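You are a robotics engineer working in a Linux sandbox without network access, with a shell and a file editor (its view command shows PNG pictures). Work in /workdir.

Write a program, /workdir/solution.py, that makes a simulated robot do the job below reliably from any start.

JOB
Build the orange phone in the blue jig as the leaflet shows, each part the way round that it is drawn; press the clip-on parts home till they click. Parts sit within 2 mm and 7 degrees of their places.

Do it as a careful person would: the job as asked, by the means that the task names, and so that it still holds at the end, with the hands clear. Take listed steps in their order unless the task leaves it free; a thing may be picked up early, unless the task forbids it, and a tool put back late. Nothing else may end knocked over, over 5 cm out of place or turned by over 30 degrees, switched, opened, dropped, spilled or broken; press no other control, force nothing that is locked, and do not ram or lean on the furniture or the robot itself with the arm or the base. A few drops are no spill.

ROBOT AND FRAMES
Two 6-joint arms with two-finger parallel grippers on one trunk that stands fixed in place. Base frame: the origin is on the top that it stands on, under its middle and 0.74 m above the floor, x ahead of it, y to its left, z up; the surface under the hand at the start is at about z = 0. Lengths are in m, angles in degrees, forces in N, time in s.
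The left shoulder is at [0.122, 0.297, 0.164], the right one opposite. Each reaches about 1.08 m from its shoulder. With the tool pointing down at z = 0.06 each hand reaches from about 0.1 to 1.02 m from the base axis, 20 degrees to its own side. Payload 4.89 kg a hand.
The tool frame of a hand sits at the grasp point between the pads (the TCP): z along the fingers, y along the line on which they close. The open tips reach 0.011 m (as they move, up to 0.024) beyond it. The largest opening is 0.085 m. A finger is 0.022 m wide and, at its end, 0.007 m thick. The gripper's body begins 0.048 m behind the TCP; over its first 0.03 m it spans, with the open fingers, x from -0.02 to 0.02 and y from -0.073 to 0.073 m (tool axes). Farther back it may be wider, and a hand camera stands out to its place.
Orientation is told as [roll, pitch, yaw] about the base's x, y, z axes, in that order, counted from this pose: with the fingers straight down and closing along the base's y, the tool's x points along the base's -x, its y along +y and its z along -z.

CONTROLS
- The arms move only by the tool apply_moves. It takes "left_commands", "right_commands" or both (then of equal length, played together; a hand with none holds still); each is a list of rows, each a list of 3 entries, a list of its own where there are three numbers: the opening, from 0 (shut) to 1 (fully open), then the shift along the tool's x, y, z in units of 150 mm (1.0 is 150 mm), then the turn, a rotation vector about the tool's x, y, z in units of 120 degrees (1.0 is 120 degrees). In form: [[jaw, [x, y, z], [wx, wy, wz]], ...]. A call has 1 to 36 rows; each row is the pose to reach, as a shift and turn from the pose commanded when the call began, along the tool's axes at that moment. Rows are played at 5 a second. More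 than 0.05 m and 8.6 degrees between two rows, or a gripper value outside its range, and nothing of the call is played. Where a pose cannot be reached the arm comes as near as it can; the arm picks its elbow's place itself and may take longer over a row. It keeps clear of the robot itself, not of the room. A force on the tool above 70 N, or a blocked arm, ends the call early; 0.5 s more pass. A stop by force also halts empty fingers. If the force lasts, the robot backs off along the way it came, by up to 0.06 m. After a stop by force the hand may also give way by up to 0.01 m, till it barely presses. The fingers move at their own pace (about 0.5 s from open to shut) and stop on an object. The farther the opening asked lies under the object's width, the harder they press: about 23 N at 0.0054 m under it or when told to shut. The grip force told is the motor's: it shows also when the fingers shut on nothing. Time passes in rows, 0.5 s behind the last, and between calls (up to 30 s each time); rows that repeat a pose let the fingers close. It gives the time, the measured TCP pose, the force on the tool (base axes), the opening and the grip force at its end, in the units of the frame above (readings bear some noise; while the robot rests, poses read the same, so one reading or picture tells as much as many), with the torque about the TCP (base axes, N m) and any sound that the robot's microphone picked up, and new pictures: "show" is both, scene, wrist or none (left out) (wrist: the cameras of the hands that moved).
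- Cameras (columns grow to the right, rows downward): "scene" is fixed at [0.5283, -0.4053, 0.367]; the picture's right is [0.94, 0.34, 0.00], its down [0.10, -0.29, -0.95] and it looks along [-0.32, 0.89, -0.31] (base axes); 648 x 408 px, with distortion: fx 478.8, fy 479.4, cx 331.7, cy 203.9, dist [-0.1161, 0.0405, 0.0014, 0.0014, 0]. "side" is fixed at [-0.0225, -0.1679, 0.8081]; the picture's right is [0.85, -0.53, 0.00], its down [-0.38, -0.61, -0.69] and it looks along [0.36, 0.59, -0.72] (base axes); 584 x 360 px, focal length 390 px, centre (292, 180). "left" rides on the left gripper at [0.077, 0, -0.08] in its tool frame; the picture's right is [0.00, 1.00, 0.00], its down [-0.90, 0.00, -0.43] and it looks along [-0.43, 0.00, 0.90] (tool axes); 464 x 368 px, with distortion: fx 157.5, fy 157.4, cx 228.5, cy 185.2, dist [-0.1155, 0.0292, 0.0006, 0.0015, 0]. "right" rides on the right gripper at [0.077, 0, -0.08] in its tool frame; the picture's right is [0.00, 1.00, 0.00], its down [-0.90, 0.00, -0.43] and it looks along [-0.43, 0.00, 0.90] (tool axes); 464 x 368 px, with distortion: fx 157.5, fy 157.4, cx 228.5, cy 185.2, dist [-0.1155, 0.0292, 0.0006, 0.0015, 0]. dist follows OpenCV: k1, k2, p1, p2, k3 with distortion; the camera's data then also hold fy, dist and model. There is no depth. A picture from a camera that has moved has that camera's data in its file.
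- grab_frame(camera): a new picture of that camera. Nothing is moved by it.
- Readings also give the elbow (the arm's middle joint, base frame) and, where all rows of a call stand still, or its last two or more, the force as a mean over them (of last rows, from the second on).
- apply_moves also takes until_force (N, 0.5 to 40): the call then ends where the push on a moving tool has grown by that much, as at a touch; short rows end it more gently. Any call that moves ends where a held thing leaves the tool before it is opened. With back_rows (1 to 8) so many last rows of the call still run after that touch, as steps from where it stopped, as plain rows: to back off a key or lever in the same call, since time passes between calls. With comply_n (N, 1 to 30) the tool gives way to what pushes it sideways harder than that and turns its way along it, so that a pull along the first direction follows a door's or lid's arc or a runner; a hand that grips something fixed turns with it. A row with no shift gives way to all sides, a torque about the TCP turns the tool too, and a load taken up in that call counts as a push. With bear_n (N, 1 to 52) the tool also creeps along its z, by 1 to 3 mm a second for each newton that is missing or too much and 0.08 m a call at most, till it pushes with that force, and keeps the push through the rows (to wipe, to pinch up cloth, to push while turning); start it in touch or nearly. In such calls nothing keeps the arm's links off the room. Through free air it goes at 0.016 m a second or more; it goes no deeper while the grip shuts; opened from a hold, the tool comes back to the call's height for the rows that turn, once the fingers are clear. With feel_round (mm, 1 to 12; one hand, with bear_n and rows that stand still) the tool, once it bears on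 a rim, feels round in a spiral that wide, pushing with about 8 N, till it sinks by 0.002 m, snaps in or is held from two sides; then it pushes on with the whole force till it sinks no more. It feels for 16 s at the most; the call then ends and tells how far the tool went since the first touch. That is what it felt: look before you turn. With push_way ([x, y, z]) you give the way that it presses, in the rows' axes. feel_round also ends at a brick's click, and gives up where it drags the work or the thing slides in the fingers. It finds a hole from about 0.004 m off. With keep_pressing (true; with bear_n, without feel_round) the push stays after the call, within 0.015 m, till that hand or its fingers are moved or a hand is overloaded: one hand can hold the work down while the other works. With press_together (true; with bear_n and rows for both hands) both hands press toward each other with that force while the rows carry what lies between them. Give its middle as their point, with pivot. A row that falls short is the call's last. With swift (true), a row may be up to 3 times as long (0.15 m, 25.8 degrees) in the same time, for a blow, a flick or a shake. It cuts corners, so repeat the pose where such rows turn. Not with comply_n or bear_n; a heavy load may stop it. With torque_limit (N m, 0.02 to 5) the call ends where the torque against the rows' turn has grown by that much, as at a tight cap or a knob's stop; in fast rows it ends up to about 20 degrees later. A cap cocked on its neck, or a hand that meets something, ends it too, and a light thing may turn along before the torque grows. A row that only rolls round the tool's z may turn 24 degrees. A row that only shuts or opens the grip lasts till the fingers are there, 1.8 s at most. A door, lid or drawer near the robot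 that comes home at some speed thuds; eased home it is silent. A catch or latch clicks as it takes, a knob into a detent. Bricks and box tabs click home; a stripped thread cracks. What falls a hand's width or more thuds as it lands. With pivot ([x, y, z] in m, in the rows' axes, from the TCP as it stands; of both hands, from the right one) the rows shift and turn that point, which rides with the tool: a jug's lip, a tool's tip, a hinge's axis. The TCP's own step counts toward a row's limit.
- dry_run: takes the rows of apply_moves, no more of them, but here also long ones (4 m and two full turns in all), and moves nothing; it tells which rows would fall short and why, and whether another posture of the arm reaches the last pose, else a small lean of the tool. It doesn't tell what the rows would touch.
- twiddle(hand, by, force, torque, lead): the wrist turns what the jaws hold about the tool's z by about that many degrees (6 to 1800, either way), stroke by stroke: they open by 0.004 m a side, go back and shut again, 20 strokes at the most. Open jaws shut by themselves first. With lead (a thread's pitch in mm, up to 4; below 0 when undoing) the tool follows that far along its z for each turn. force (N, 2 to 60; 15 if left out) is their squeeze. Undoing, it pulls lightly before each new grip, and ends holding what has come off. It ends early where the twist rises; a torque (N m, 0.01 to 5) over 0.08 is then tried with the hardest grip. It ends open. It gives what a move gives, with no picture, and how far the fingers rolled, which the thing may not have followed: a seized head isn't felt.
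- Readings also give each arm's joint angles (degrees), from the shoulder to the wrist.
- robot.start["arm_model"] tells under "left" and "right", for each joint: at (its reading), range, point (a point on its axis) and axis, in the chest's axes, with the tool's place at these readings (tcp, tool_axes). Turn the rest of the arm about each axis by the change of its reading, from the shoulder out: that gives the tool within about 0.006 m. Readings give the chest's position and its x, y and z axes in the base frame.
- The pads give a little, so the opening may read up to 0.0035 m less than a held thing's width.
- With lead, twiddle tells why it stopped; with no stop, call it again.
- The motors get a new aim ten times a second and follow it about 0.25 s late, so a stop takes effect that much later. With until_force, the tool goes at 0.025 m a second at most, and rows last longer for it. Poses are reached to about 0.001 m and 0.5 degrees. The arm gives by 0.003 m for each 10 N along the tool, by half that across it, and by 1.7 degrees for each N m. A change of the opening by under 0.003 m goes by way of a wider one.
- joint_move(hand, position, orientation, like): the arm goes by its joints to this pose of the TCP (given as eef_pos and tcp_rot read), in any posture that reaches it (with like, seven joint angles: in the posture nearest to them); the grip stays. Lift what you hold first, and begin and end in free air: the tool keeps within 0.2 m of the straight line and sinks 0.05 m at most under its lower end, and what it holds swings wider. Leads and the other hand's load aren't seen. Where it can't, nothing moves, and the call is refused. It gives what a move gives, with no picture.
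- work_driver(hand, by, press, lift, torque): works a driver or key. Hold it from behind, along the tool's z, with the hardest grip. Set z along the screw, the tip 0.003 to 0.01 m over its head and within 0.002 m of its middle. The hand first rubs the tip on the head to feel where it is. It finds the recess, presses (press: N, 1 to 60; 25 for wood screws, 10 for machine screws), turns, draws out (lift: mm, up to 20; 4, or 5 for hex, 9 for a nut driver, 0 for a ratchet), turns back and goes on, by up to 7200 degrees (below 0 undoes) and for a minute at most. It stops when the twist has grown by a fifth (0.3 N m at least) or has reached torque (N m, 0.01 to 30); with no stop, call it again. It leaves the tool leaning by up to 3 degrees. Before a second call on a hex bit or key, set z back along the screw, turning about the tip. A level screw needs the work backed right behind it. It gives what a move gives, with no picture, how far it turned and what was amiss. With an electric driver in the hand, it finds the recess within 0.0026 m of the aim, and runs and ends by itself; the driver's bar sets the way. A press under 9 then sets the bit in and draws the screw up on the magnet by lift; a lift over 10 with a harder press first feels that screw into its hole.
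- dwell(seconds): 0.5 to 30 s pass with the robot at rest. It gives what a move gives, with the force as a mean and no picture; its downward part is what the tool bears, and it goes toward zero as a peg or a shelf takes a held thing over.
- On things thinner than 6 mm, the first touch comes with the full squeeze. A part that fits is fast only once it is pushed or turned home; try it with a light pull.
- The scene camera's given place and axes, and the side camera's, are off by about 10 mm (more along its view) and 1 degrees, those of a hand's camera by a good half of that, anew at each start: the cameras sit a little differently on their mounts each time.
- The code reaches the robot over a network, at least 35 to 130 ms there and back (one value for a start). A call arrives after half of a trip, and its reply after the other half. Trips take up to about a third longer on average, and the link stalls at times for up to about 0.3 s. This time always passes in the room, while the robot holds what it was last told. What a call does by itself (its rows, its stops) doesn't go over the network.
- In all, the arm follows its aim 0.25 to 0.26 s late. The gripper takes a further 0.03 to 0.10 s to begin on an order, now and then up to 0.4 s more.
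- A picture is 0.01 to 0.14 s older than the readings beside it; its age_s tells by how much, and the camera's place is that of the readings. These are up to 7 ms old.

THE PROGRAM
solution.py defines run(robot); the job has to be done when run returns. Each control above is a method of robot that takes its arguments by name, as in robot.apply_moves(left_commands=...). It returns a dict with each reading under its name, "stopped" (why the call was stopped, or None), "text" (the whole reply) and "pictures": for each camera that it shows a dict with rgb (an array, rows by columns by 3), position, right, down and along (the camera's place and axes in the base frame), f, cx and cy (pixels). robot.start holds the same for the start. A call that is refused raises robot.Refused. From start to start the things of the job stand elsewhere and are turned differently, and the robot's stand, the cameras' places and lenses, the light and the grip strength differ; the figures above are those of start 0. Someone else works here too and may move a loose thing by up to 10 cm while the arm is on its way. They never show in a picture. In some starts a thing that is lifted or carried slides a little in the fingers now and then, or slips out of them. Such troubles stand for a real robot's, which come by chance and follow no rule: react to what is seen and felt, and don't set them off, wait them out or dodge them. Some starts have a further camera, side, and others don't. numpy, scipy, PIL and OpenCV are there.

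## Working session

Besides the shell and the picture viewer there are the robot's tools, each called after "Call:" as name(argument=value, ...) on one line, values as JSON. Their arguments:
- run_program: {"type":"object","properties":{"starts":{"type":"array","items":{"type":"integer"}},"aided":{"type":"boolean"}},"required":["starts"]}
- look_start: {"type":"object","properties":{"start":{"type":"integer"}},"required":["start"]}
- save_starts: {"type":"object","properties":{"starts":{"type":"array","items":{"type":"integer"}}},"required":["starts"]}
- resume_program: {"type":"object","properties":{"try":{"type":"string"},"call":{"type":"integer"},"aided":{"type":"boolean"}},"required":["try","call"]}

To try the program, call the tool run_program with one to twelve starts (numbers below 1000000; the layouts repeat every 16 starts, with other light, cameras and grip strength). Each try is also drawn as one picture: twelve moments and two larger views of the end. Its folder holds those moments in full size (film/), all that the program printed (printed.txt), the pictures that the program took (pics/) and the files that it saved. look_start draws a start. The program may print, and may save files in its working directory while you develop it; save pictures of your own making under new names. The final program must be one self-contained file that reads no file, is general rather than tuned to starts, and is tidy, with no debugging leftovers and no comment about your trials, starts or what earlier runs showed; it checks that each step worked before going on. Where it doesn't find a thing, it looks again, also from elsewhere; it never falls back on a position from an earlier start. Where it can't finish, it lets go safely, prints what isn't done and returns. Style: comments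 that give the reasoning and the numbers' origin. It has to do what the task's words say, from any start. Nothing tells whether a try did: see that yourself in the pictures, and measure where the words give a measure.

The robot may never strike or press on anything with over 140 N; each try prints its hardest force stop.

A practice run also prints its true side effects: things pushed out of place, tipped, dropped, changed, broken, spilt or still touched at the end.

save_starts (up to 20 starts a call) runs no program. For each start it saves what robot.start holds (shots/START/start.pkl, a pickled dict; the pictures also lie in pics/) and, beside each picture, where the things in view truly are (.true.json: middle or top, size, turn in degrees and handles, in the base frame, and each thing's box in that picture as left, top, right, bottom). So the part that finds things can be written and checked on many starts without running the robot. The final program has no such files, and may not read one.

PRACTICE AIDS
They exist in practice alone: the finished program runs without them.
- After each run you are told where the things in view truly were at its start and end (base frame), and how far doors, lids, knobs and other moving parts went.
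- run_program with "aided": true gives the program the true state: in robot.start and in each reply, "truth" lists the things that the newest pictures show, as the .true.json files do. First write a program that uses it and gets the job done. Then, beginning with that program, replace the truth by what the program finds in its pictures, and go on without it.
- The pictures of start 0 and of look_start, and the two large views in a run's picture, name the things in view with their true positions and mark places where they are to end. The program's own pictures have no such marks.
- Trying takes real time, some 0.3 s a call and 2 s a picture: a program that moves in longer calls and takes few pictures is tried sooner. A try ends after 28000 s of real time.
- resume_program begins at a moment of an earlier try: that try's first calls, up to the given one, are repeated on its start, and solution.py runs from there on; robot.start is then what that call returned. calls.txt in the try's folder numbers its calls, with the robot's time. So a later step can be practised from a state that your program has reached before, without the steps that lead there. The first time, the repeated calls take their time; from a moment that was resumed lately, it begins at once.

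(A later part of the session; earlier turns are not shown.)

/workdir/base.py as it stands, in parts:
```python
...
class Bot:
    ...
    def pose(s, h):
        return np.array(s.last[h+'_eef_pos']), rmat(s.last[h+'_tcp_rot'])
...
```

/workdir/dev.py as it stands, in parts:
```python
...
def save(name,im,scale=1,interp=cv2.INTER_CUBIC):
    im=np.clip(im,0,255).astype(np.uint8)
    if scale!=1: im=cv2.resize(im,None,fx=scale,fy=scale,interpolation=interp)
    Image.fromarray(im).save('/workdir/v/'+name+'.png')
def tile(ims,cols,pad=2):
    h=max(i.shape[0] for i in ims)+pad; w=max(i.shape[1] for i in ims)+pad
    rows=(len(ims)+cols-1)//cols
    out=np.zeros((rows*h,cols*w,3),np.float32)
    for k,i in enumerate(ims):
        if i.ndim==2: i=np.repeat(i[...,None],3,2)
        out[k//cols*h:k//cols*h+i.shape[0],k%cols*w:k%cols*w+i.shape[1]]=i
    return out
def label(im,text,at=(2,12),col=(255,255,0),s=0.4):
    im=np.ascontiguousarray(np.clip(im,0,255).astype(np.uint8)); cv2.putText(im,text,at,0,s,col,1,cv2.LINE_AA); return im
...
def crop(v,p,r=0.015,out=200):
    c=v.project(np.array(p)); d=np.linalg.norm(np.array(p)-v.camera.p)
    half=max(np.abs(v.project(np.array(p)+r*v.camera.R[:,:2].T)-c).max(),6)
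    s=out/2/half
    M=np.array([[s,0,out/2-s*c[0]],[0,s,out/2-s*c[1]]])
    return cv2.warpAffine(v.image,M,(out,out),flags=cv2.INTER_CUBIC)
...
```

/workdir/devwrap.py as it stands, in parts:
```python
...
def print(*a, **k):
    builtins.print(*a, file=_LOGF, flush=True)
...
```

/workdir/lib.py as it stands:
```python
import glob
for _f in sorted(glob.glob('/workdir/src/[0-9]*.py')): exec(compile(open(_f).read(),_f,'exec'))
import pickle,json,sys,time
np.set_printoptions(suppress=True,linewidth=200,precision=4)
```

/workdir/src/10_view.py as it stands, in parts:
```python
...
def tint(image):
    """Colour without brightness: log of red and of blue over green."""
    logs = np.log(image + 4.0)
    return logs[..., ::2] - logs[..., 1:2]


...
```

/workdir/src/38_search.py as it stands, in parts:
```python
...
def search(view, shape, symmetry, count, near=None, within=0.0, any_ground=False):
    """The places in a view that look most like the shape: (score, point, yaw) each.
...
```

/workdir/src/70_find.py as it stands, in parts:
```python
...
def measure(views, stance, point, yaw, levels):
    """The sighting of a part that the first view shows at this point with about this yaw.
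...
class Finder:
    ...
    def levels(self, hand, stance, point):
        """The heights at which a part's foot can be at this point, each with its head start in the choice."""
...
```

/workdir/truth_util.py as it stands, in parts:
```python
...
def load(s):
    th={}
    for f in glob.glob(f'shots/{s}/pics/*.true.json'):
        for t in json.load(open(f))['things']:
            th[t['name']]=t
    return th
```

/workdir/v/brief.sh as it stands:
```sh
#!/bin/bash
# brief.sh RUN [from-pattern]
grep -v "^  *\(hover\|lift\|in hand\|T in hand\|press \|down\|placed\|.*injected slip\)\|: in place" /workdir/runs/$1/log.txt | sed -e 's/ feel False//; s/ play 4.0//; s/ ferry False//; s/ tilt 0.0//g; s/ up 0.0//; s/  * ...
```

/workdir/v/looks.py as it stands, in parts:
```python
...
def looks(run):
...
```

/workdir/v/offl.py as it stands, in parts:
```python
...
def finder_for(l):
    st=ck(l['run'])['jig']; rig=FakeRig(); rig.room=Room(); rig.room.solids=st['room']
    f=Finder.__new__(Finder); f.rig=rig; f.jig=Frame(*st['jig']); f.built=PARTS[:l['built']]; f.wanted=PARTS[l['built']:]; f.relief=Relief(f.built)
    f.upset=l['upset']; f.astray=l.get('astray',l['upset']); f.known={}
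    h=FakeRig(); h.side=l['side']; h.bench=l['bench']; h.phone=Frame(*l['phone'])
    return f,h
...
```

```bash
cd /workdir && cat devwrap.py; cat v/looks.py v/offl.py; cat dev.py; v/brief.sh 039_start74 | head -60
```

```text
import pickle, time, sys, builtins, traceback
np.set_printoptions(suppress=True, linewidth=200, precision=2)
TAG, CALLS, RESUME = ['survey'], [0], None
_LOGF = open('log.txt', 'a')
def print(*a, **k):
    builtins.print(*a, file=_LOGF, flush=True)
def say(*a):
    builtins.print(*a); print(*a)
_take_in = Hand.take_in
def _logged(self, picture):
    f = sys._getframe(1); names = []
    while f and len(names) < 5: names.append(f.f_code.co_name); f = f.f_back
    pic = dict(picture); pic['rgb'] = cv2.imencode('.png', np.asarray(picture['rgb'], np.uint8))[1]
    entry = dict(tag=TAG[0], by=names, side=self.side, opening=self.opening, pic=pic, mount=(self.mount.error.p, self.mount.error.R), time=self.rig.reply['time_s'])
    with open('views.pkl', 'ab') as fh: pickle.dump(entry, fh)
    return _take_in(self, picture)
Hand.take_in = _logged
class Counting:
    def __init__(self, robot): self._r = robot; self.start = robot.start; self.Refused = robot.Refused
    def __getattr__(self, name):
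        def call(**kw):
            CALLS[0] += 1
            r = getattr(self._r, name)(**kw)
            with open('replies.pkl', 'ab') as fh: pickle.dump((CALLS[0], TAG[0], kw, {k: v for k, v in r.items() if k not in ('pictures', 'text')}), fh)
            odd = [l for l in r['text'].splitlines() if not l.startswith(('time_s', 'left_', 'right_', 'chest', 'head pan', 'stops so far', 'hardest press', 'heard: snap')) and 'joints allow' not in l and 'as much as was asked' not in l]
            if odd: print('   >>', CALLS[0], ' / '.join(odd)[:300])
            return r
        return call
_rig_init = Rig.__init__
Rig.__init__ = lambda self, robot: _rig_init(self, Counting(robot))
def checkpoint(name, finder, built):
    rig = finder.rig
    st = dict(calls=CALLS[0], built=[p.name for p in built], room=rig.room.solids, jig=(finder.jig.p, finder.jig.R),
              leads={p.name: l for p, l in finder.leads.items()}, walls=(finder.side_wall, finder.back_wall, finder.leaflet.p, finder.leaflet.R),
              hands={s: dict(mount=(h.mount.error.p, h.mount.error.R), bench=h.bench, phone=(h.phone.p, h.phone.R), bias=h.bias, jaw=h.jaw, aim=(h.aim.p, h.aim.R)) for s, h in rig.hands.items() if h.phone})
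    try: allst = pickle.load(open('ck.pkl', 'rb'))
    except FileNotFoundError: allst = {}
    allst[name] = st; pickle.dump(allst, open('ck.pkl', 'wb')); print(f'== {name}: call {CALLS[0]} t {rig.reply["time_s"]:.0f} cpu {time.process_time():.0f}')
def restore(robot, run, name):
    st = pickle.load(open(f'/workdir/runs/{run}/ck.pkl', 'rb'))[name]; CALLS[0] = st['calls']
    rig = Rig(robot); finder = Finder.__new__(Finder); finder.rig = rig; finder.jig = Frame(*st['jig']); rig.room.solids = st['room']
    finder.side_wall, finder.back_wall = st['walls'][:2]; finder.leaflet = Frame(*st['walls'][2:]); finder.overview = []; finder.known = {}
    for s, d in st['hands'].items():
        h = rig.hands[s]; h.mount.error = Frame(*d['mount']); h.mount.known = True; h.bench = d['bench']; h.phone = Frame(*d['phone']); h.bias = d['bias']; h.jaw = d['jaw']; h.aim = Frame(*d['aim'])
    with open(f'/workdir/runs/{run}/views.pkl', 'rb') as fh:
        for _ in range(16):
            e = pickle.load(fh); pic = dict(e['pic']); pic['rgb'] = cv2.imdecode(pic['rgb'], 1)
            finder.overview.append(View(pic, rig.hands[e['side']].mount, e['side'], e['opening']))
    finder.built = [p for p in PARTS if p.name in st['built']]; finder.relief = Relief(finder.built); finder.upset = finder.astray = False; finder.record = None; rig.highest = max([rig.highest] + [JIG_PAD * MM + p.place.p[2] + p.shape.height for p in finder.built])
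    finder.wanted = [p for p in PARTS if p not in finder.built]; finder.leads = {p: st['leads'][p.name] for p in finder.wanted}
    return finder
def true_thing(rig, name):
    tr = rig.reply.get('truth') or []; tr = tr.get('things', tr) if isinstance(tr, dict) else tr
    t = [t for t in tr if t['name'].endswith(name.replace('camera cover', 'bezel'))]
    return t[0] if t else None
_hold, _seat, _fit_in, _recognise, _set_down = Fitter.check_hold, Fitter.check_seat, Fitter.fit_in, Finder.recognise, Fitter.set_down
def _hold2(self, plan):
    hand, held = plan.hand, self.held
    try: return _hold(self, plan)
    finally:
        t = true_thing(self.rig, self.part.name)
        if t: print('      T in hand', ((hand.tool @ held).inverse()(t['centre']) * 1e3).round(1), f"yaw {wrap(t['yaw'] - (hand.tool @ held).yaw, self.part.symmetry or 1):.0f} tilt {t.get('tilt')}")
def _seat2(self, hand, view):
    try: return _seat(self, hand, view)
    finally:
        t = true_thing(self.rig, self.part.name); f = true_thing(self.rig, 'phone frame')
        if t and f:
            F = Frame(f['centre'], turn_z(f['yaw']))
            print('      T placed', ((F.inverse()(t['centre']) - self.part.place.p) * 1e3).round(1), f"yaw {wrap(t['yaw'] - f['yaw']):.0f} tilt {t.get('tilt')}")
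def _recognise2(self, hand, views, part, point):
    t = true_thing(self.rig, part.name)
    if t: print('      T lies', (np.array(t['centre']) * 1e3).round(1), f"yaw {t['yaw']} tilt {t.get('tilt')} z {t.get('foot_top_z')} asked {(point[:2] * 1e3).round()} jig {(self.jig.inverse()(t['centre'])[:2] * 1e3).round()} call {CALLS[0]}")
    with open('looks.pkl', 'ab') as fh: pickle.dump(dict(name=part.name, time=self.rig.reply['time_s'], point=point, true=t, upset=self.upset, astray=self.astray, built=len(self.built), side=hand.side, bench=hand.bench, phone=(hand.phone.p, hand.phone.R), call=CALLS[0], all=self.rig.reply.get('truth')), fh)
    return _recognise(self, hand, views, part, point)
DROP, RNG, OUT = dict(rate=0.0, only=None, span=(0, 1.15), lean=0.6, last=None), [None], []
def _set_down2(self, plan, goal, hover, seating=False):
    rng, hand = RNG[0], plan.hand
    if seating and not hasattr(self, 'dropped') and (not DROP['only'] or self.part.name in DROP['only']) and rng.random() < DROP['rate']:
        tool = goal @ self.held.inverse(); tips = [[s * FINGER_HALF_WIDTH, 0, fingertip(hand.opening)] for s in BOTH]
        up = lambda t: t.shifted(max(0, self.rig.highest + HEADROOM - t([*tips, *np.array(hand.load)[:, :3]])[:, 2].min()) * UP)
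        over = up(tool.shifted((hover + 0.012) * UP)); hand.go(up(hand.tool), [tool, over]); path = hand.path_to(over)
        if path:
            self.dropped = True
            k = int(np.clip(rng.uniform(*DROP['span']) * len(path), 1, len(path)))
            hand.follow(path[:k]) if k > 1 else None
            way = unit(np.r_[path[-1].p[:2] - path[0].p[:2], 0] + 1e-9) if k < len(path) else unit(np.r_[rng.normal(size=2), 0]) * 0.5
            if not self.part.long and rng.random() < DROP['lean']:
                leaned = hand.aim @ Frame(R=turn_by([0, -np.sign(plan.lean + 1e-3 * rng.normal()) * rng.uniform(15, 35), 0])); leaned = up(leaned)
                p = hand.path_to(leaned)
                if p: hand.follow(p)
            start, shut = hand.aim, hand.jaw; steps = [start.shifted(way * d) for d in (0.005, 0.015, 0.028, 0.03)]
            if min(hand.room_for(steps)) < 0.003: steps = [start] * 4
            hand.rows(steps, jaws=[shut, shut, min(shut + 0.012, 0.085), min(shut + 0.012, 0.085)]); hand.set_jaw(shut)
            print(f'  INJECT {self.part.name} at {(hand.tool.p * 1e3).round()} call {CALLS[0]}')
            raise Trouble('injected slip')
    return _set_down(self, plan, goal, hover, seating)
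def _fit_in2(self):
    if not self.finder.built and not RESUME: checkpoint('jig', self.finder, [])
    TAG[0] = self.part.name
    ok = _fit_in(self)
    checkpoint(self.part.name, self.finder, self.finder.built + [self.part] * bool(ok))
    if hasattr(self, 'dropped') or not ok: OUT.append(f"{self.part.name} {len(self.planner.tried)}{'' if ok else ' FAILED'}")
    if self.part.name == DROP['last']: raise Trouble('enough')
    return ok
Fitter.check_hold, Fitter.check_seat, Fitter.fit_in, Finder.recognise, Fitter.set_down = _hold2, _seat2, _fit_in2, _recognise2, _set_down2
_run = run
def run(robot):
    RNG[0] = np.random.default_rng(int(robot.start['pictures']['left']['rgb'].sum()) if robot.start.get('pictures', {}).get('left') else 1)
    try:
        if RESUME:
            finder = restore(robot, *RESUME)
            while finder.wanted and (hand := Fitter(finder).fit_in()): finder.tick_off(hand)
            withdraw(finder.rig); print('Not done:', [p.name for p in finder.wanted])
        else: _run(robot)
    except Exception: say(traceback.format_exc()[-900:])
    lines = open('log.txt').read().splitlines(); names = tuple('  ' + p.name + ':' for p in PARTS)
    odd = [l[:150] for l in lines if (l.startswith(names + ('stopping',)) and not DROP['rate']) or 'leant' in l or 'to be found' in l]
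    builtins.print('\n'.join(odd[:8] + ['; '.join(OUT)] + lines[-1:]))
import sys; sys.path.insert(0,'/workdir')
from dev import *
def looks(run):
    fh=open(f'/workdir/runs/{run}/looks.pkl','rb'); L=[]
    while True:
        try: L.append(pickle.load(fh))
        except EOFError: break
    V=loadviews(run)
    for l in L:
        vs=[v for v in V if v.time<=l['time']+1e-6 and v.side==l['side']]; l['views']=vs[-2:]; l['run']=run; l['part']=BY[l['name']]
        l['earlier']=[v for v in V if v.time<vs[-2].time]
    return L
def show(L,name,r=None,cols=6,out=210):
    ims=[]
    for l in L:
        c=l['true']['centre'] if l['true'] else l['point']
        for v in l['views'][:1]:
            ims.append(label(crop(v,c,r or l['part'].shape.reach+0.02,out)*1.2,f"{l['run'][-2:]} {l['name'][:9]} {l['call']} t{l['true'] and l['true'].get('tilt')}"))
    save(name,tile(ims,cols))
if __name__=='__main__':
    L=[l for run in sys.argv[1:] for l in looks(run) if l['upset']]
    show(L,'a',cols=4,out=320)
from looks import *
class FakeRig: pass
def finder_for(l):
    st=ck(l['run'])['jig']; rig=FakeRig(); rig.room=Room(); rig.room.solids=st['room']
    f=Finder.__new__(Finder); f.rig=rig; f.jig=Frame(*st['jig']); f.built=PARTS[:l['built']]; f.wanted=PARTS[l['built']:]; f.relief=Relief(f.built)
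    f.upset=l['upset']; f.astray=l.get('astray',l['upset']); f.known={}
    h=FakeRig(); h.side=l['side']; h.bench=l['bench']; h.phone=Frame(*l['phone'])
    return f,h
if __name__=='__main__':
  for run in sys.argv[1:]:
    for l in looks(run):
        if not l['upset'] or not l['true'] or np.linalg.norm((np.array(l['true']['centre'])-l['point'])[:2])>0.05: continue
        f,h=finder_for(l); t=l['true']; print(run,l['name'],l['call'],(np.array(t['centre'])*1e3),t['yaw'],t['tilt'],t['foot_top_z'])
        f.recognise(h,l['views'],l['part'],l['point'])
from lib import *
from PIL import Image
def save(name,im,scale=1,interp=cv2.INTER_CUBIC):
    im=np.clip(im,0,255).astype(np.uint8)
    if scale!=1: im=cv2.resize(im,None,fx=scale,fy=scale,interpolation=interp)
    Image.fromarray(im).save('/workdir/v/'+name+'.png')
def tile(ims,cols,pad=2):
    h=max(i.shape[0] for i in ims)+pad; w=max(i.shape[1] for i in ims)+pad
    rows=(len(ims)+cols-1)//cols
    out=np.zeros((rows*h,cols*w,3),np.float32)
    for k,i in enumerate(ims):
        if i.ndim==2: i=np.repeat(i[...,None],3,2)
        out[k//cols*h:k//cols*h+i.shape[0],k%cols*w:k%cols*w+i.shape[1]]=i
    return out
def label(im,text,at=(2,12),col=(255,255,0),s=0.4):
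    im=np.ascontiguousarray(np.clip(im,0,255).astype(np.uint8)); cv2.putText(im,text,at,0,s,col,1,cv2.LINE_AA); return im
def startof(s): return pickle.load(open(f'/workdir/shots/{s}/start.pkl','rb'))
def views_of(path,mounts=None,tags=None):
    mounts=mounts or {s:Mount() for s in SIDE}
    out=[]
    for tag,side,r in pickle.load(open(path,'rb')):
        if tags is None or tag in tags:
            v=View(r['pictures'][side],mounts[side],side,r[side+'_gripper_width']); v.tag=tag; v.reply=r; out.append(v)
    return out
def mount9():
    m=Mount(); m.error=Frame(np.array([3.42,-8.44,2.32])*MM,turn_by([-0.17,-0.04,-0.36])); m.known=True
    return {'right':m,'left':Mount()}
def ortho(V,F,size,st,n=6,steep=0.0,power=2):
    g=[]
    for v in V:
        d=unit(v.camera.p-F.p)@F.R[:,2]
        g.append(v.grain(F.p) if d>steep else 1)
    idx=np.argsort(g)[:n]
    acc=np.zeros((*size,3));W=np.zeros(size)
    for i in idx:
        if g[i]>=1: continue
        im,ok=V[i].plan(F,size,st); w=ok/(g[i]*1e3)**power
        acc+=im*w[...,None];W+=w
    return acc/(W[...,None]+1e-9)
def crop(v,p,r=0.015,out=200):
    c=v.project(np.array(p)); d=np.linalg.norm(np.array(p)-v.camera.p)
    half=max(np.abs(v.project(np.array(p)+r*v.camera.R[:,:2].T)-c).max(),6)
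    s=out/2/half
    M=np.array([[s,0,out/2-s*c[0]],[0,s,out/2-s*c[1]]])
    return cv2.warpAffine(v.image,M,(out,out),flags=cv2.INTER_CUBIC)
P9={'jack':(0.273,-0.345,.018),'earpiece':(0.335,-0.345,.018),'finger':(0.397,-0.344,.017),'selfie':(0.459,-0.344,.018),
       'copper':(0.459,-0.282,.017),'motor':(0.397,-0.282,.018),'camcover':(0.335,-0.283,.018),'speaker':(0.273,-0.283,.018),
       'maincam':(0.272,-0.221,.018),'square':(0.334,-0.221,.017),'pedestal':(0.397,-0.221,.013),'wide':(0.458,-0.22,.018),
       'card':(0.147,-0.117,.004),'port':(0.282,0.143,.016)}
def gridded(im,st,every=5,gain=1):
    """im rows along x, cols along y -> shown with x to the right, y up"""
    im=np.clip(im.transpose(1,0,2)[::-1]*gain,0,255).astype(np.uint8).copy(); H,W=im.shape[:2]
    px=lambda x:(W-1)/2+x*MM/st; py=lambda y:(H-1)/2-y*MM/st
    for x in range(-120,121,every):
        for y in range(-120,121,every):
            c=(int(round(px(x))),int(round(py(y))))
            if 0<=c[0]<W and 0<=c[1]<H: cv2.circle(im,c,1,(0,255,255) if x%10==0 and y%10==0 else (255,255,255),-1 )
        if x%10==0: im=label(im,str(x),(int(px(x))-8,H-3),s=0.35); im=label(im,str(x),(1,int(py(x))+4),s=0.35)
    return im
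def sweep(V,F,size,st,zs,n=8):
    g=[v.grain(F.p) if unit(v.camera.p-F.p)[2]>0.6 else 1 for v in V]; idx=[i for i in np.argsort(g)[:n] if g[i]<1.0e-3]
    out=[]
    for z in zs:
        ims=[];oks=[]
        for i in idx:
            im,ok=V[i].plan(Frame([*F.p[:2],z],F.R),size,st); im=np.log(im+10); im=cv2.GaussianBlur(im,(0,0),0.3e-3/st)-cv2.GaussianBlur(im,(0,0),1e-3/st); ims.append(im*ok[...,None])
        out.append((np.sum(ims,0)**2).sum()/(np.array(ims)**2).sum()/len(idx))
    return zs[np.argmax(out)],max(out),len(idx)
def loadviews(run,tag=None,final=True):
    out=[]; fh=open(f'/workdir/runs/{run}/views.pkl','rb'); E=[]
    while True:
        try: E.append(pickle.load(fh))
        except EOFError: break
    mounts={}
    for e in E:
        m=mounts.setdefault(e['side'],Mount()); m.error=Frame(*e['mount']); m.known=True
    try:
        for side,h in list(ck(run).values())[-1]['hands'].items(): mounts.setdefault(side,Mount()).error=Frame(*h['mount'])
    except FileNotFoundError: pass
    for e in E:
        if tag is None or e['tag']==tag or e['tag'] in (tag if isinstance(tag,(list,tuple)) else ()):
            pic=dict(e['pic']); pic['rgb']=cv2.imdecode(pic['rgb'],1)
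            v=View(pic,mounts[e['side']],e['side'],e['opening']); v.tag=e['tag']; v.by=e['by']; v.time=e['time']; out.append(v)
    return out
def ck(run): return pickle.load(open(f'/workdir/runs/{run}/ck.pkl','rb'))
def rundir(n): return glob.glob(f'/workdir/runs/{n:03d}_*')[0].split('/')[-1]
BY={p.name:p for p in PARTS}
def replies(run):
    fh=open(f'/workdir/runs/{run}/replies.pkl','rb'); E=[]
    while True:
        try: E.append(pickle.load(fh))
        except EOFError: return E
def trace(run,lo,hi,name=None):
    for n,tag,kw,r in replies(run):
        if lo<=n<=hi:
            side='left' if 'left_commands' in kw else 'right'; rows=kw.get(side+'_commands',[])
            T=Frame(r[side+'_eef_pos'],Rotation.from_euler('xyz',r[side+'_tcp_rot'],degrees=True).as_matrix()@DOWN)
            tr=r.get('truth') or []; tr=tr.get('things',tr) if isinstance(tr,dict) else tr
            t=[t for t in tr if t['name'].endswith(name or tag)]
            rel=f"rel {(T.inverse()(t[0]['centre'])*1e3).round(1)} yaw {wrap(t[0]['yaw']-T.yaw):.0f} tilt {t[0].get('tilt')}" if t else ''
            print(n,side[0],len(rows),{k:v for k,v in kw.items() if 'commands' not in k and k!='push_way'},f"t{r['time_s']:.1f}",(T.p*1e3).round(1),f"w{r[side+'_gripper_width']*1e3:.1f} f{r[side+'_gripper_force']}",np.array(r[side+'_force']),rel,(r['stopped'] or '')[:16])
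def unpack(d):
    if not d: return None
    v=View.__new__(View); v.image=d['image'].astype(np.float32); v.focal=d['focal']; v.centre=d['centre']; v.distortion=d['distortion']; v.stated=Frame(*d['stated'])
    v.mount=Mount(); v.mount.error=Frame(*d['mount']); v.mount.known=True; v.side=d['side']; v.opening=d['opening']; v.tool=v.stated@STATED_CAMERA.inverse(); v._free=None
    return v
def loadpairs(path='/workdir/v/pairs.pkl'):
    D=pickle.load(open(path,'rb'))
    for d in D: d['views']=[unpack(v) for v in d['views']]; d['hover']=unpack(d['hover']); d['part']=BY[d['name']]; d['c']=np.array(d['true']['centre'])
    return D
 jig 0.73 ends [1.92 0. ]
 left touch -0.53 [-0.57 0.25 3.19]
 left mount [ 0.23 -2.49 -7.35] [-0.08 -0.28 0.34] [330.42 36.07 -0.53] -90.19 [0.6 0.65 0.6 0.64 0.57 0.65]
 right touch -0.58 [-0.46 -0.74 3.07]
 right mount [1.98 2.92 0.6 ] [-0.35 -0.53 0.44] [329.92 34.89 -0.58] -90.11 [0.55 0.65 0.55 0.67 0.6 0.69]
== jig: call 80 t 159 cpu 24
 T lies [269. 382. 17.] yaw -90 tilt 0 z [0.013, 0.021]  jig [-347. -62.] call 85
 right seen [0: [268.3 381.4 12.2] -90 0.73 0.64]
 grip s0 c90 l0>0 tips -4.4 short 0 cost -3.9 right: w 0.2
 T placed [0. 0. 0.] yaw 0 tilt 0
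== phone frame: call 111 t 229 cpu 29
 T lies [ 123. -245. 16.] yaw -103 tilt 0 z [0.013, 0.018]  jig [ 280. -206.] call 118
 left seen [0: [ 123.9 -244.2 12.3] 77 0.81 0.86]
 grip s0 c90 l0>0 tips 1.4 short 0.6 cost -3.6 left: w 0.5
 T placed [-0.5 -0. -1.3] yaw 0 tilt 0
== headphone jack: call 146 t 286 cpu 30
 T lies [ 184. -259. 16.] yaw -104 tilt 0 z [0.013, 0.018]  jig [ 294. -145.] call 154
 left seen
 T lies [ 184. -259. 16.] yaw -104 tilt 0 z [0.013, 0.018]  jig [ 294. -145.] call 160
 right seen
 T lies [ 184. -259. 16.] yaw -104 tilt 0 z [0.013, 0.018]  jig [ 294. -145.] call 172
 left seen
 T lies [ 184. -259. 16.] yaw -104 tilt 0 z [0.013, 0.018]  jig [ 294. -145.] call 176
 left seen
 T lies [ 184. -259. 16.] yaw -104 tilt 0 z [0.013, 0.018]  jig [ 294. -145.] call 180
 left seen
 T lies [ 184. -259. 16.] yaw -104 tilt 0 z [0.013, 0.018]  jig [ 294. -145.] call 186
 right seen
 T lies [ 184. -259. 16.] yaw -104 tilt 0 z [0.013, 0.018]  jig [ 294. -145.] call 215
 left seen
 T lies [ 184. -259. 16.] yaw -104 tilt 0 z [0.013, 0.018]  jig [ 294. -145.] call 219
 left seen
 T lies [ 184. -259. 16.] yaw -104 tilt 0 z [0.013, 0.018]  jig [ 294. -145.] call 223
 left seen
 T lies [ 184. -259. 16.] yaw -104 tilt 0 z [0.013, 0.018]  jig [ 294. -145.] call 280
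 left seen
 T lies [ 184. -259. 16.] yaw -104 tilt 0 z [0.013, 0.018]  jig [ 294. -145.] call 284
 left seen
 T lies [ 184. -259. 16.] yaw -104 tilt 0 z [0.013, 0.018]  jig [ 294. -145.] call 288
 left seen
 T lies [ 184. -259. 16.] yaw -104 tilt 0 z [0.013, 0.018]  jig [ 294. -145.] call 292
 left seen
 the earpiece is not to be found
== earpiece: call 292 t 568 cpu 79
Not done: earpiece, selfie camera, vibration motor, loudspeaker, main board, port board, wide camera, main camera, square shield, card reader, copper shield, battery, lin
```

```bash
cd /workdir/v && cat ../src/10_view.py && cat > t8.py <<'EOF'
from offl import *
L=[l for l in looks('039_start74') if l['name']=='earpiece']
ims=[]
for l in L[:6]:
    c=np.array(l['true']['centre']); f,h=finder_for(l); p=l['part']
    print(l['call'],l['side'],(l['point']*1e3).round(), [ (round(s,2),(pl*1e3).round().tolist()) for v in l['views'] for s,pl,y in search(v,p.shape,p.symmetry,1,l['point'],0.025)])
    for v in l['views']: ims.append(label(crop(v,c,0.025,210),str(l['call'])))
    if np.linalg.norm((c-l['point'])[:2])<0.03:
        s=measure(l['views'],p,np.array([*c[:2],0.018]),l['true']['yaw'],f.levels(h,p,c)); print('   ',s.pose.p,s.agreed,s.merit,[x.likeness for x in s.compared])
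save('a',tile(ims,4))
EOF
python3 t8.py
```

```text
# ----------------------------------------------------------------------------------------------
# Pictures
# ----------------------------------------------------------------------------------------------
BENCH = np.array([85, 120, 92], np.float32)       # all pictures are scaled so that the bench has this colour
WHITE = np.array([1, 1.06, 0.94], np.float32)     # white and grey things then have this hue


def tint(image):
    """Colour without brightness: log of red and of blue over green."""
    logs = np.log(image + 4.0)
    return logs[..., ::2] - logs[..., 1:2]


def balanced(image):
    """The picture without its colour cast and exposure, judged by the green bench that shows in each."""
    pixels = cv2.resize(image, None, fx=0.25, fy=0.25, interpolation=cv2.INTER_AREA).reshape(-1, 3)
    tints = tint(pixels)
    green = (tints[:, 0] < -0.15) & (tints[:, 1] < -0.03) & (pixels[:, 1] > 30)
    scaled = image * BENCH / np.median(pixels[green], 0) if green.sum() > 100 else image
    # From about 200 on the sensor levels off, so glare loses the cast and would come out in the opposite hue.
    glare = np.clip((image.min(-1, keepdims=True) - 185) / 35, 0, 1)
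    return scaled + glare * (scaled.mean(-1, keepdims=True) * WHITE - scaled)


class Mount:
    """Where a camera truly sits, relative to the place that its pictures state."""

    def __init__(self):
        self.error = Frame()
        self.known = False


class View:
    """One picture of a hand's camera, with that camera, the tool and its opening."""

    def __init__(self, picture, mount, side, opening):
        self.image = balanced(np.asarray(picture["rgb"], np.float32))
        self.focal = np.array([picture["f"], picture.get("fy", picture["f"])])
        self.centre = np.array([picture["cx"], picture["cy"]])
        self.distortion = np.array(picture.get("dist", np.zeros(5)), float)
        u, _, vt = np.linalg.svd(np.array([picture["right"], picture["down"], picture["along"]]).T)
        self.stated = Frame(picture["position"], u @ vt)
        self.mount, self.side, self.opening = mount, side, opening
        self.tool = self.stated @ STATED_CAMERA.inverse()
        self._free = None

    @property
    def camera(self):
        return self.stated @ self.mount.error

    def project(self, points, camera=None):
        """Pixels of points in the base frame; far off the picture for points outside the lens's field."""
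        camera = camera or self.camera
        local = (points - camera.p) @ camera.R
        x, y = np.moveaxis(local[..., :2] / np.maximum(local[..., 2:], 1e-4), -1, 0)
        k1, k2, p1, p2, k3 = self.distortion
        r2 = np.minimum(x * x + y * y, 7.0)
        gain = 1 + r2 * (k1 + r2 * (k2 + r2 * k3))
        bent = np.stack([x * gain + 2 * p1 * x * y + p2 * (r2 + 2 * np.minimum(x * x, 7.0)),
                         y * gain + 2 * p2 * x * y + p1 * (r2 + 2 * np.minimum(y * y, 7.0))], -1)
        return np.clip(bent * self.focal + self.centre, -2000, 2000)

    @property
    def free(self):
        """1 where the picture shows the scene, 0 where the own gripper may hide it."""
        if self._free is None:
            self._free = np.ones(self.image.shape[:2], np.uint8)
            for corners in gripper_boxes(self.opening):
                self.hide(corners)
            if not self.mount.known:        # the camera may sit 0.01 m off, which is 12 pixels at the fingers
                self._free = cv2.erode(self._free, np.ones((27, 27), np.uint8))
        return self._free

    def hide(self, corners):
        """Leaves out what lies behind a convex body with these corners (tool axes)."""
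        outline = cv2.convexHull(self.project(self.tool(corners)).astype(np.float32))
        cv2.fillConvexPoly(self.free, (16 * outline).round().astype(np.int32), 0, shift=4)

    def plan(self, frame, size, step):
        """The picture as seen square-on to a frame's xy plane, and where it is valid.

        The result is centred on the frame; rows run along its x, columns along its y.
        """
        x, y = np.meshgrid(*[(np.arange(n) - (n - 1) / 2) * step for n in size], indexing="ij")
        pixels = self.project(frame(np.stack([x, y, 0 * x], -1))).astype(np.float32)
        image = cv2.remap(self.image, pixels, None, cv2.INTER_LINEAR, borderMode=cv2.BORDER_REPLICATE)
        return image, cv2.remap(self.free, pixels, None, cv2.INTER_NEAREST) > 0


# The hand camera as the task states it: its place on the tool, and its right, down and along.
STATED_CAMERA = Frame([0.077, 0, -0.08], np.array([[0, 1, 0], [-0.9025, 0, -0.4307], [-0.4307, 0, 0.9025]]).T)


def fingertip(opening):
    """How far the tips reach beyond the TCP: the linkage swings them on an arc (measured by touch)."""
    return np.interp(opening, [0, 0.01, 0.017, 0.026, 0.034, 0.043, 0.051, 0.061, 0.069, 0.085],
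                     [0.0238, 0.0243, 0.0241, 0.0237, 0.0231, 0.0221, 0.0208, 0.0186, 0.0163, 0.011])


def gripper_boxes(opening):
    """Corners (tool axes) of convex pieces that cover the fingers, their linkage and the body."""
    tip, pad = fingertip(opening), opening / 2
    pieces = [[(0.0115, pad, pad + 0.009, tip), (0.0115, pad, pad + 0.011, tip - 0.038)],
              [(0.009, pad + 0.004, pad + 0.016, tip - 0.004), (0.009, pad + 0.004, pad + 0.022, tip - 0.038)],
              [(0.015, pad + 0.001, pad + 0.03, tip - 0.034), (0.02, 0.004, 0.075, -0.06)]]
    boxes = [np.array([[sx * x, sy * y, z] for x, y0, y1, z in piece for y in (y0, y1) for sx in (1, -1)])
             for piece in pieces for sy in (1, -1)]
    return boxes + [np.array([[x, y, z] for x in (-0.02, 0.02) for y in (-0.04, 0.04) for z in (-0.048, -0.08)])]


154 left [ 185. -259.   12.] []
    [ 0.1846 -0.2579  0.0123] 0.90319645 -0.7470639676425825 [np.float64(-2.561686935606765), np.float64(-2.2329618430598788)]
160 right [273. 336.  12.] []
172 left [ 184. -259.   12.] []
    [ 0.1846 -0.2575  0.0053] 0.5901589 -2.3528995621791995 [np.float64(-4.464765656110218), np.float64(-6.127150352120435)]
176 left [ 130. -177.   12.] [(np.float32(0.36), [143.0, -190.0, 12.0]), (np.float32(0.36), [130.0, -190.0, 12.0])]
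180 left [ 132. -177.   12.] [(np.float32(0.36), [141.0, -191.0, 12.0]), (np.float32(0.38), [141.0, -193.0, 12.0])]
186 right [290. 429.  12.] []
```

View /workdir/v/a.png

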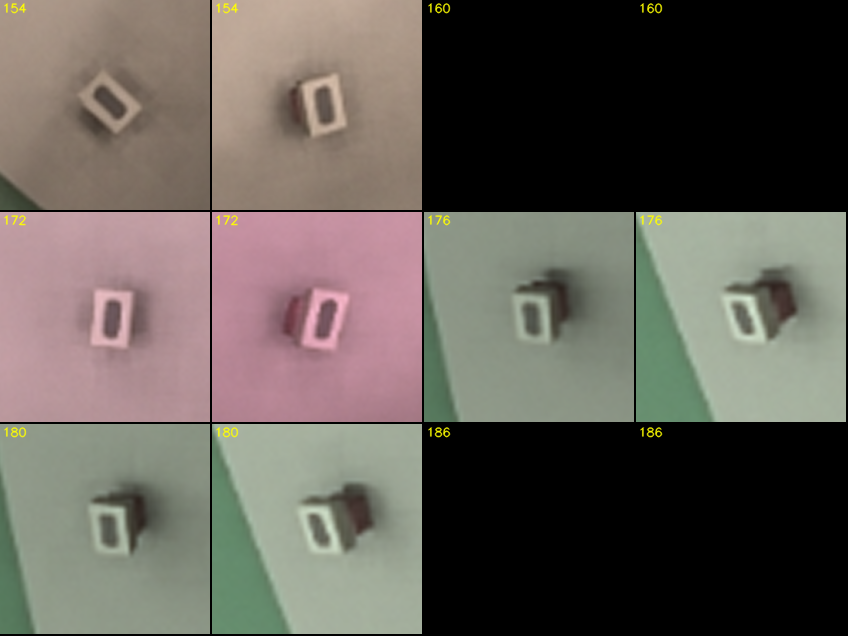

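```bash
cd /workdir/v && cat > t8.py <<'EOF'
from offl import *
fh=open('/workdir/runs/039_start74/views.pkl','rb'); E=[]
while True:
    try: E.append(pickle.load(fh))
    except EOFError: break
L=[l for l in looks('039_start74') if l['name']=='earpiece']
ims=[]
for l in (L[0],L[2]):
  for v in l['views']:
    e=[e for e in E if e['time']==v.time][0]; raw=cv2.imdecode(e['pic']['rgb'],1).astype(np.float32)
    pixels = cv2.resize(raw, None, fx=0.25, fy=0.25, interpolation=cv2.INTER_AREA).reshape(-1, 3)
    t=tint(pixels); green = (t[:, 0] < -0.15) & (t[:, 1] < -0.03) & (pixels[:, 1] > 30)
    print(green.mean(), np.median(pixels[green],0), np.percentile(t[green],[10,25,50,75,90],axis=0).T.round(2))
    ims+=[raw, cv2.resize(green.reshape(92,116).astype(np.float32)*255,(464,368),interpolation=0)]
save('a',tile(ims,4),0.6)
EOF
python3 t8.py
```

```text
0.0007496251874062968 [66.4375 93.1562 68.9375] [[-0.61 -0.4  -0.31 -0.16 -0.15]
 [-0.36 -0.31 -0.28 -0.24 -0.23]]
0.0010307346326836582 [119.4375 139.5625 107.9375] [[-0.51 -0.21 -0.15 -0.15 -0.15]
 [-0.35 -0.25 -0.25 -0.24 -0.24]]
0.012837331334332834 [ 79.375 121.75   81.5  ] [[-0.51 -0.46 -0.19 -0.15 -0.15]
 [-0.46 -0.44 -0.26 -0.25 -0.17]]
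0.014055472263868066 [ 82.5938 140.      87.6562] [[-0.53 -0.51 -0.47 -0.34 -0.16]
 [-0.46 -0.45 -0.44 -0.38 -0.24]]
```

View /workdir/v/a.png

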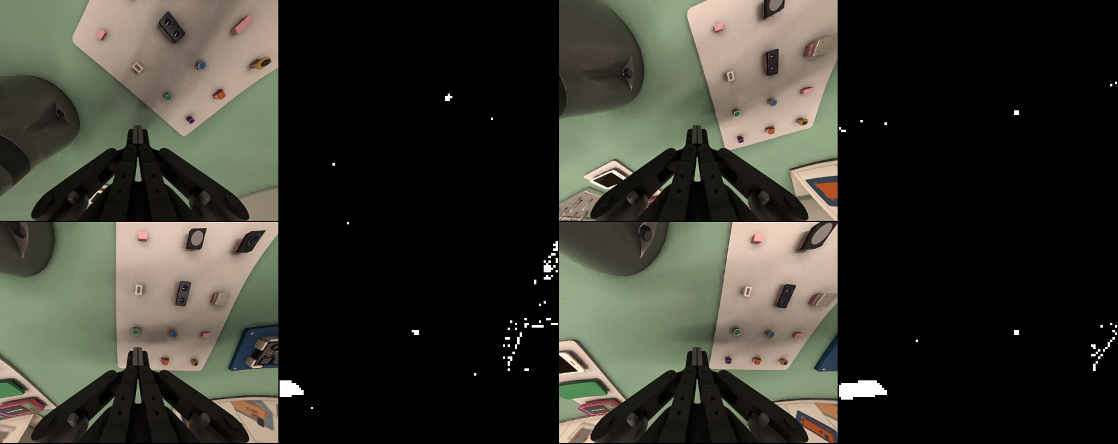

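```bash
cd /workdir/v && cat > t9.py <<'EOF'
import sys; sys.path.insert(0,'/workdir')
from dev import *
import os
out=[]
for run in sorted(os.listdir('/workdir/runs')):
    p=f'/workdir/runs/{run}/views.pkl'
    if not os.path.exists(p) or int(run[:3])<30: continue
    fh=open(p,'rb'); k=0
    while True:
        try: e=pickle.load(fh)
        except EOFError: break
        k+=1
        if k%3: continue
        raw=cv2.imdecode(e['pic']['rgb'],1).astype(np.float32)
        out.append((run,e['side'],e['tag'],e['opening'],cv2.resize(raw,None,fx=0.25,fy=0.25,interpolation=cv2.INTER_AREA).astype(np.float16)))
pickle.dump(out,open('small.pkl','wb')); print(len(out))
EOF
python3 t9.py
cat > t10.py <<'EOF'
import sys; sys.path.insert(0,'/workdir')
from dev import *
D=pickle.load(open('small.pkl','rb'))
import collections
G=collections.defaultdict(list)
for run,side,tag,op,im in D:
    im=im.astype(np.float32); px=im.reshape(-1,3); t=tint(px)
    old=(t[:,0]<-0.15)&(t[:,1]<-0.03)&(px[:,1]>30)
    grip=im[-8:,48:68].reshape(-1,3); g=np.median(grip,0)
    G[run[4:],side].append([*tint(g),g[1],*(np.median(t[old],0) if old.sum()>100 else (np.nan,np.nan)),old.mean()])
for k,v in G.items():
    v=np.array(v)
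    if len(v)>8: print(k[0],k[1][0],len(v),'grip',np.median(v[:,:3],0).round(2),v[:,:2].std(0).round(2),'bench r',np.nanpercentile(v[:,3],[0,50,100]).round(2),'b',np.nanpercentile(v[:,4],[0,50,100]).round(2),'min share',v[:,5].min().round(2))
EOF
python3 t10.py | awk 'NR%2==0 || /start74/' | cut -c1-150
```

```text
2250
start36 r 26 grip [ 0.02 -0.15 18.12] [0.03 0.03] bench r [-0.21 -0.21 -0.19] b [-0.24 -0.22 -0.22] min share 0.27
start38 r 40 grip [ 0.04 -0.14 17.2 ] [0.02 0.02] bench r [-0.21 -0.2  -0.18] b [-0.23 -0.22 -0.21] min share 0.17
start40 l 13 grip [ 0.03 -0.18 18.66] [0.03 0.02] bench r [-0.21 -0.21 -0.2 ] b [-0.26 -0.24 -0.24] min share 0.24
start43 l 17 grip [-0.03 -0.18 18.5 ] [0.03 0.02] bench r [-0.25 -0.24 -0.23] b [-0.25 -0.23 -0.22] min share 0.31
start44 l 20 grip [-0.02 -0.18 21.12] [0.03 0.02] bench r [-0.24 -0.23 -0.22] b [-0.26 -0.24 -0.24] min share 0.21
start45 r 18 grip [-0.13 -0.04 23.92] [0.02 0.02] bench r [-0.32 -0.32 -0.31] b [-0.13 -0.13 -0.12] min share 0.3
start48 l 31 grip [-0.02 -0.15 16.94] [0.03 0.02] bench r [-0.24 -0.23 -0.22] b [-0.23 -0.22 -0.21] min share 0.24
start49 l 40 grip [ 0.01 -0.15 20.08] [0.03 0.02] bench r [-0.22 -0.21 -0.2 ] b [-0.24 -0.23 -0.22] min share 0.18
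start50 r 34 grip [ 0.01 -0.21 25.31] [0.02 0.02] bench r [-0.21 -0.19 -0.18] b [-0.29 -0.27 -0.25] min share 0.13
start51 r 33 grip [-0.07 -0.06 24.  ] [0.02 0.01] bench r [-0.29 -0.27 -0.25] b [-0.16 -0.13 -0.13] min share 0.23
start52 l 36 grip [-0.03 -0.18 23.34] [0.03 0.02] bench r [-0.23 -0.22 -0.21] b [-0.26 -0.23 -0.22] min share 0.18
start53 l 22 grip [-0.06 -0.05 18.55] [0.05 0.03] bench r [-0.26 -0.26 -0.25] b [-0.14 -0.12 -0.12] min share 0.19
start55 l 42 grip [-0.08 -0.08 21.11] [0.03 0.02] bench r [-0.3  -0.29 -0.25] b [-0.17 -0.16 -0.14] min share 0.22
start57 r 45 grip [-0.13 -0.08 19.38] [0.03 0.02] bench r [-0.31 -0.3  -0.28] b [-0.18 -0.16 -0.14] min share 0.22
start58 l 42 grip [ 0.01 -0.21 17.16] [0.02 0.03] bench r [-0.21 -0.21 -0.19] b [-0.26 -0.25 -0.25] min share 0.25
start60 l 11 grip [-0.06 -0.1  23.59] [0.03 0.02] bench r [-0.28 -0.28 -0.27] b [-0.2  -0.18 -0.17] min share 0.27
start63 r 24 grip [-0.07 -0.08 27.94] [0.02 0.03] bench r [-0.3  -0.29 -0.27] b [-0.18 -0.16 -0.15] min share 0.27
start64 l 16 grip [-0.05 -0.1  23.66] [0.03 0.02] bench r [-0.27 -0.26 -0.26] b [-0.19 -0.18 -0.18] min share 0.26
start65 l 19 grip [-0.1  -0.07 21.19] [0.05 0.01] bench r [-0.3  -0.3  -0.29] b [-0.17 -0.16 -0.15] min share 0.25
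start66 r 102 grip [-0.02 -0.09 24.02] [0.03 0.02] bench r [-0.24 -0.23 -0.22] b [-0.2  -0.18 -0.17] min share 0.2
start67 r 155 grip [-0.05 -0.1  18.94] [0.03 0.02] bench r [-0.25 -0.25 -0.23] b [-0.18 -0.17 -0.16] min share 0.23
start70 r 48 grip [-0.03 -0.08 18.58] [0.02 0.02] bench r [-0.26 -0.25 -0.24] b [-0.18 -0.17 -0.16] min share 0.21
start71 l 48 grip [-0.08 -0.08 21.81] [0.02 0.02] bench r [-0.3  -0.29 -0.25] b [-0.19 -0.18 -0.16] min share 0.22
start72 r 42 grip [-0.04 -0.12 19.33] [0.02 0.02] bench r [-0.26 -0.25 -0.25] b [-0.2  -0.19 -0.18] min share 0.29
start73 r 57 grip [ 0.03 -0.17 19.75] [0.02 0.02] bench r [-0.21 -0.2  -0.19] b [-0.25 -0.24 -0.23] min share 0.22
start74 r 16 grip [-0.05 -0.11 15.42] [0.04 0.02] bench r [-0.24 -0.22 -0.21] b [-0.19 -0.17 -0.16] min share 0.27
start74 l 21 grip [ 0.1  -0.17 14.16] [0.03 0.02] bench r [-0.47 -0.15 -0.15] b [-0.46 -0.26 -0.25] min share 0.0
start75 l 21 grip [-0.08 -0.08 24.  ] [0.03 0.02] bench r [-0.27 -0.26 -0.26] b [-0.15 -0.15 -0.14] min share 0.32
start76 l 15 grip [-0.06 -0.05 29.38] [0.02 0.02] bench r [-0.29 -0.28 -0.27] b [-0.16 -0.13 -0.12] min share 0.32
start77 r 16 grip [-0.02 -0.15 21.78] [0.03 0.03] bench r [-0.22 -0.21 -0.2 ] b [-0.21 -0.2  -0.19] min share 0.28
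start78 r 10 grip [-0.04 -0.03 21.95] [0.02 0.02] bench r [-0.25 -0.25 -0.25] b [-0.13 -0.13 -0.12] min share 0.35
start79 l 44 grip [-0.01 -0.12 14.94] [0.03 0.02] bench r [-0.23 -0.23 -0.21] b [-0.19 -0.18 -0.17] min share 0.17
start80 r 10 grip [-0.01 -0.1  17.39] [0.04 0.03] bench r [-0.22 -0.21 -0.21] b [-0.17 -0.16 -0.16] min share 0.31
start81 r 68 grip [-0.07 -0.12 27.8 ] [0.03 0.02] bench r [-0.28 -0.26 -0.25] b [-0.21 -0.18 -0.17] min share 0.26
```

```bash
cd /workdir/v && cat > t10.py <<'EOF'
import sys; sys.path.insert(0,'/workdir')
from dev import *
D=pickle.load(open('small.pkl','rb'))
import collections
R=[]
for run,side,tag,op,im in D:
    im=im.astype(np.float32); t=tint(im)
    old=(t[...,0]<-0.15)&(t[...,1]<-0.03)&(im[...,1]>30)
    guess=tint(np.median(im[-8:,48:68],(0,1)))+[-0.22,-0.07]
    new=np.all(np.abs(t-guess)<0.12,-1)&(im[...,1]>30)
    a,b=np.median(im[old],0) if old.any() else np.ones(3),np.median(im[new],0)
    R.append([*(tint(b)-guess),*(tint(b)-tint(a)),np.log(b[1]/a[1]),new.mean(),'74' in run and side=='left'])
R=np.array(R); ok=R[:,-1]==0
print(np.percentile(R[ok],[0,1,50,99,100],axis=0).round(3)); print(np.percentile(R[~ok],[0,50,100],axis=0).round(3))
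EOF
python3 t10.py
```

```text
[[  nan   nan   nan   nan   nan 0.    0.   ]
 [  nan   nan   nan   nan   nan 0.196 0.   ]
 [  nan   nan   nan   nan   nan 0.416 0.   ]
 [  nan   nan   nan   nan   nan 0.637 0.   ]
 [  nan   nan   nan   nan   nan 0.714 0.   ]]
[[-0.052 -0.027  0.009 -0.114 -0.05   0.281  1.   ]
 [-0.006  0.004  0.027  0.018  0.097  0.413  1.   ]
 [ 0.06   0.059  0.351  0.249  0.753  0.583  1.   ]]
numpy/_core/fromnumeric.py:3860: RuntimeWarning: Mean of empty slice.
  return _methods._mean(a, axis=axis, dtype=dtype,
numpy/_core/_methods.py:136: RuntimeWarning: invalid value encountered in divide
  ret = um.true_divide(
```

```bash
cd /workdir && v/brief.sh 039_start70 | sed -n '/== back cover/,$p' | cut -c1-160 | head -90
```

```text
== back cover: call 917 t 1345 cpu 80
 left seen [0: [ 261.4 -180.3 12.4] 78 0.76 0.74]
 grip s0 c90 l0>0 tips 0.6 short 1.6 cost -2.8 left: w 0.5
 INJECT camera cover at [283. 27. 70.] call 937
 the fingers stand 27.1 mm apart instead of 32.6
 change 0.36 median 0.06 at [283. 16. 23.]
 left seen [0: [281.8 17.6 32.4] 89 0.84 0.87] [1: [281.8 17.6 32.4] 89 0.83 0.87]
 grip s0 c90 l0>0 tips 0.3 short 1.9 cost -3 left: w 0.1
 camera cover: it does not click
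 change 0.36 median 0.06 at [287. 75. 23.]
 left seen [0: [289.3 73.3 32.4] 90 0.45 0.64] [1: [289.3 73.3 32.4] 90 0.44 0.64]
 grip s0 c90 l0>0 tips 1.1 short 1.1 cost 2.2 ferry True left: w -1.1
 >> 1002 stopped in row 4 (left hand): the held thing left the tool; the commanded pose is now the measured one
 camera cover: it is lost on the way up
 the fingers stand 27.5 mm apart instead of 32.6
 change 0.37 median 0.07 at [287. 75. 23.]
 left seen [0: [289.1 72.9 32.4] 90 0.50 0.67] [1: [289.1 72.9 32.4] 90 0.50 0.67]
 grip s0 c180 l0>0 tips 1.1 short 1.1 cost 6.3 ferry True left: w -3.8
 camera cover: the fingers stand 10.9 mm apart instead of 14.7
 change 0.37 median 0.08 at [287. 74. 23.]
 left seen [0: [289.1 72.5 32.4] 90 0.54 0.68] [1: [289.1 72.5 32.4] 90 0.54 0.68]
 grip s0 c0 l0>0 tips 1.1 short 1.1 cost 12.3 ferry True left: w -5
 camera cover: the fingers stand 9.7 mm apart instead of 14.7
 change 0.37 median 0.08 at [286. 74. 23.]
 left seen [0: [287.1 74.2 32.4] 90 0.52 0.69] [1: [287.1 74.2 32.4] 90 0.51 0.69]
 camera cover: it does not click
 change 0.37 median 0.07 at [286. 74. 23.]
 left seen [0: [289.1 72.7 32.4] 90 0.47 0.64] [1: [289.1 72.6 32.4] 90 0.47 0.64]
 grip s0 c270 l0>0 tips 1.1 short 1.1 cost 16.4 ferry True left: w 0.1
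 left seen [0: [179.1 31.5 -0.4] 90 0.69 0.76] [1: [179.1 31.5 -0.4] 90 0.69 0.77]
 grip s0 c270 l0>0 tips 0.6 short 1.6 cost -2.8 left: w 0.3
 camera cover: it does not click
 change 0.37 median 0.06 at [286. 74. 23.]
 right seen [0: [289.4 76. 32.7] 90 0.47 0.68] [1: [289.4 76. 32.7] 90 0.47 0.69]
 grip s0 c0 l0>0 tips 1.1 short 1.1 cost 21.7 right: w -5.2
 camera cover: the fingers stand 9.5 mm apart instead of 14.7
 change 0.36 median 0.10 at [286. 75. 23.]
 right seen [0: [287.3 74.7 32.7] 90 0.55 0.67] [1: [287.3 74.7 32.7] 90 0.55 0.68]
 grip s0 c270 l0>0 tips 1.1 short 1.1 cost 21.7 right: w -0.5
 >> 1170 stopped in row 4 (right hand): the held thing left the tool; the commanded pose is now the measured one
 camera cover: it is lost on the way up
 the fingers stand 27.6 mm apart instead of 32.6
 change 0.36 median 0.07 at [287. 75. 23.]
 right seen [0: [289.9 75.8 32.7] 90 0.45 0.66] [1: [289.9 75.8 32.7] 90 0.45 0.66]
 camera cover: it does not click
 change 0.36 median 0.06 at [289. 76. 23.]
 right seen [0: [289.8 75.2 32.7] 90 0.51 0.68] [1: [289.8 75.2 32.7] 90 0.51 0.68]
 grip s0 c180 l0>0 tips 1.1 short 1.1 cost 23.8 right: w -2.9
 camera cover: the fingers stand 11.8 mm apart instead of 14.7
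== camera cover: call 1213 t 1758 cpu 102
Not done: camera cover
```

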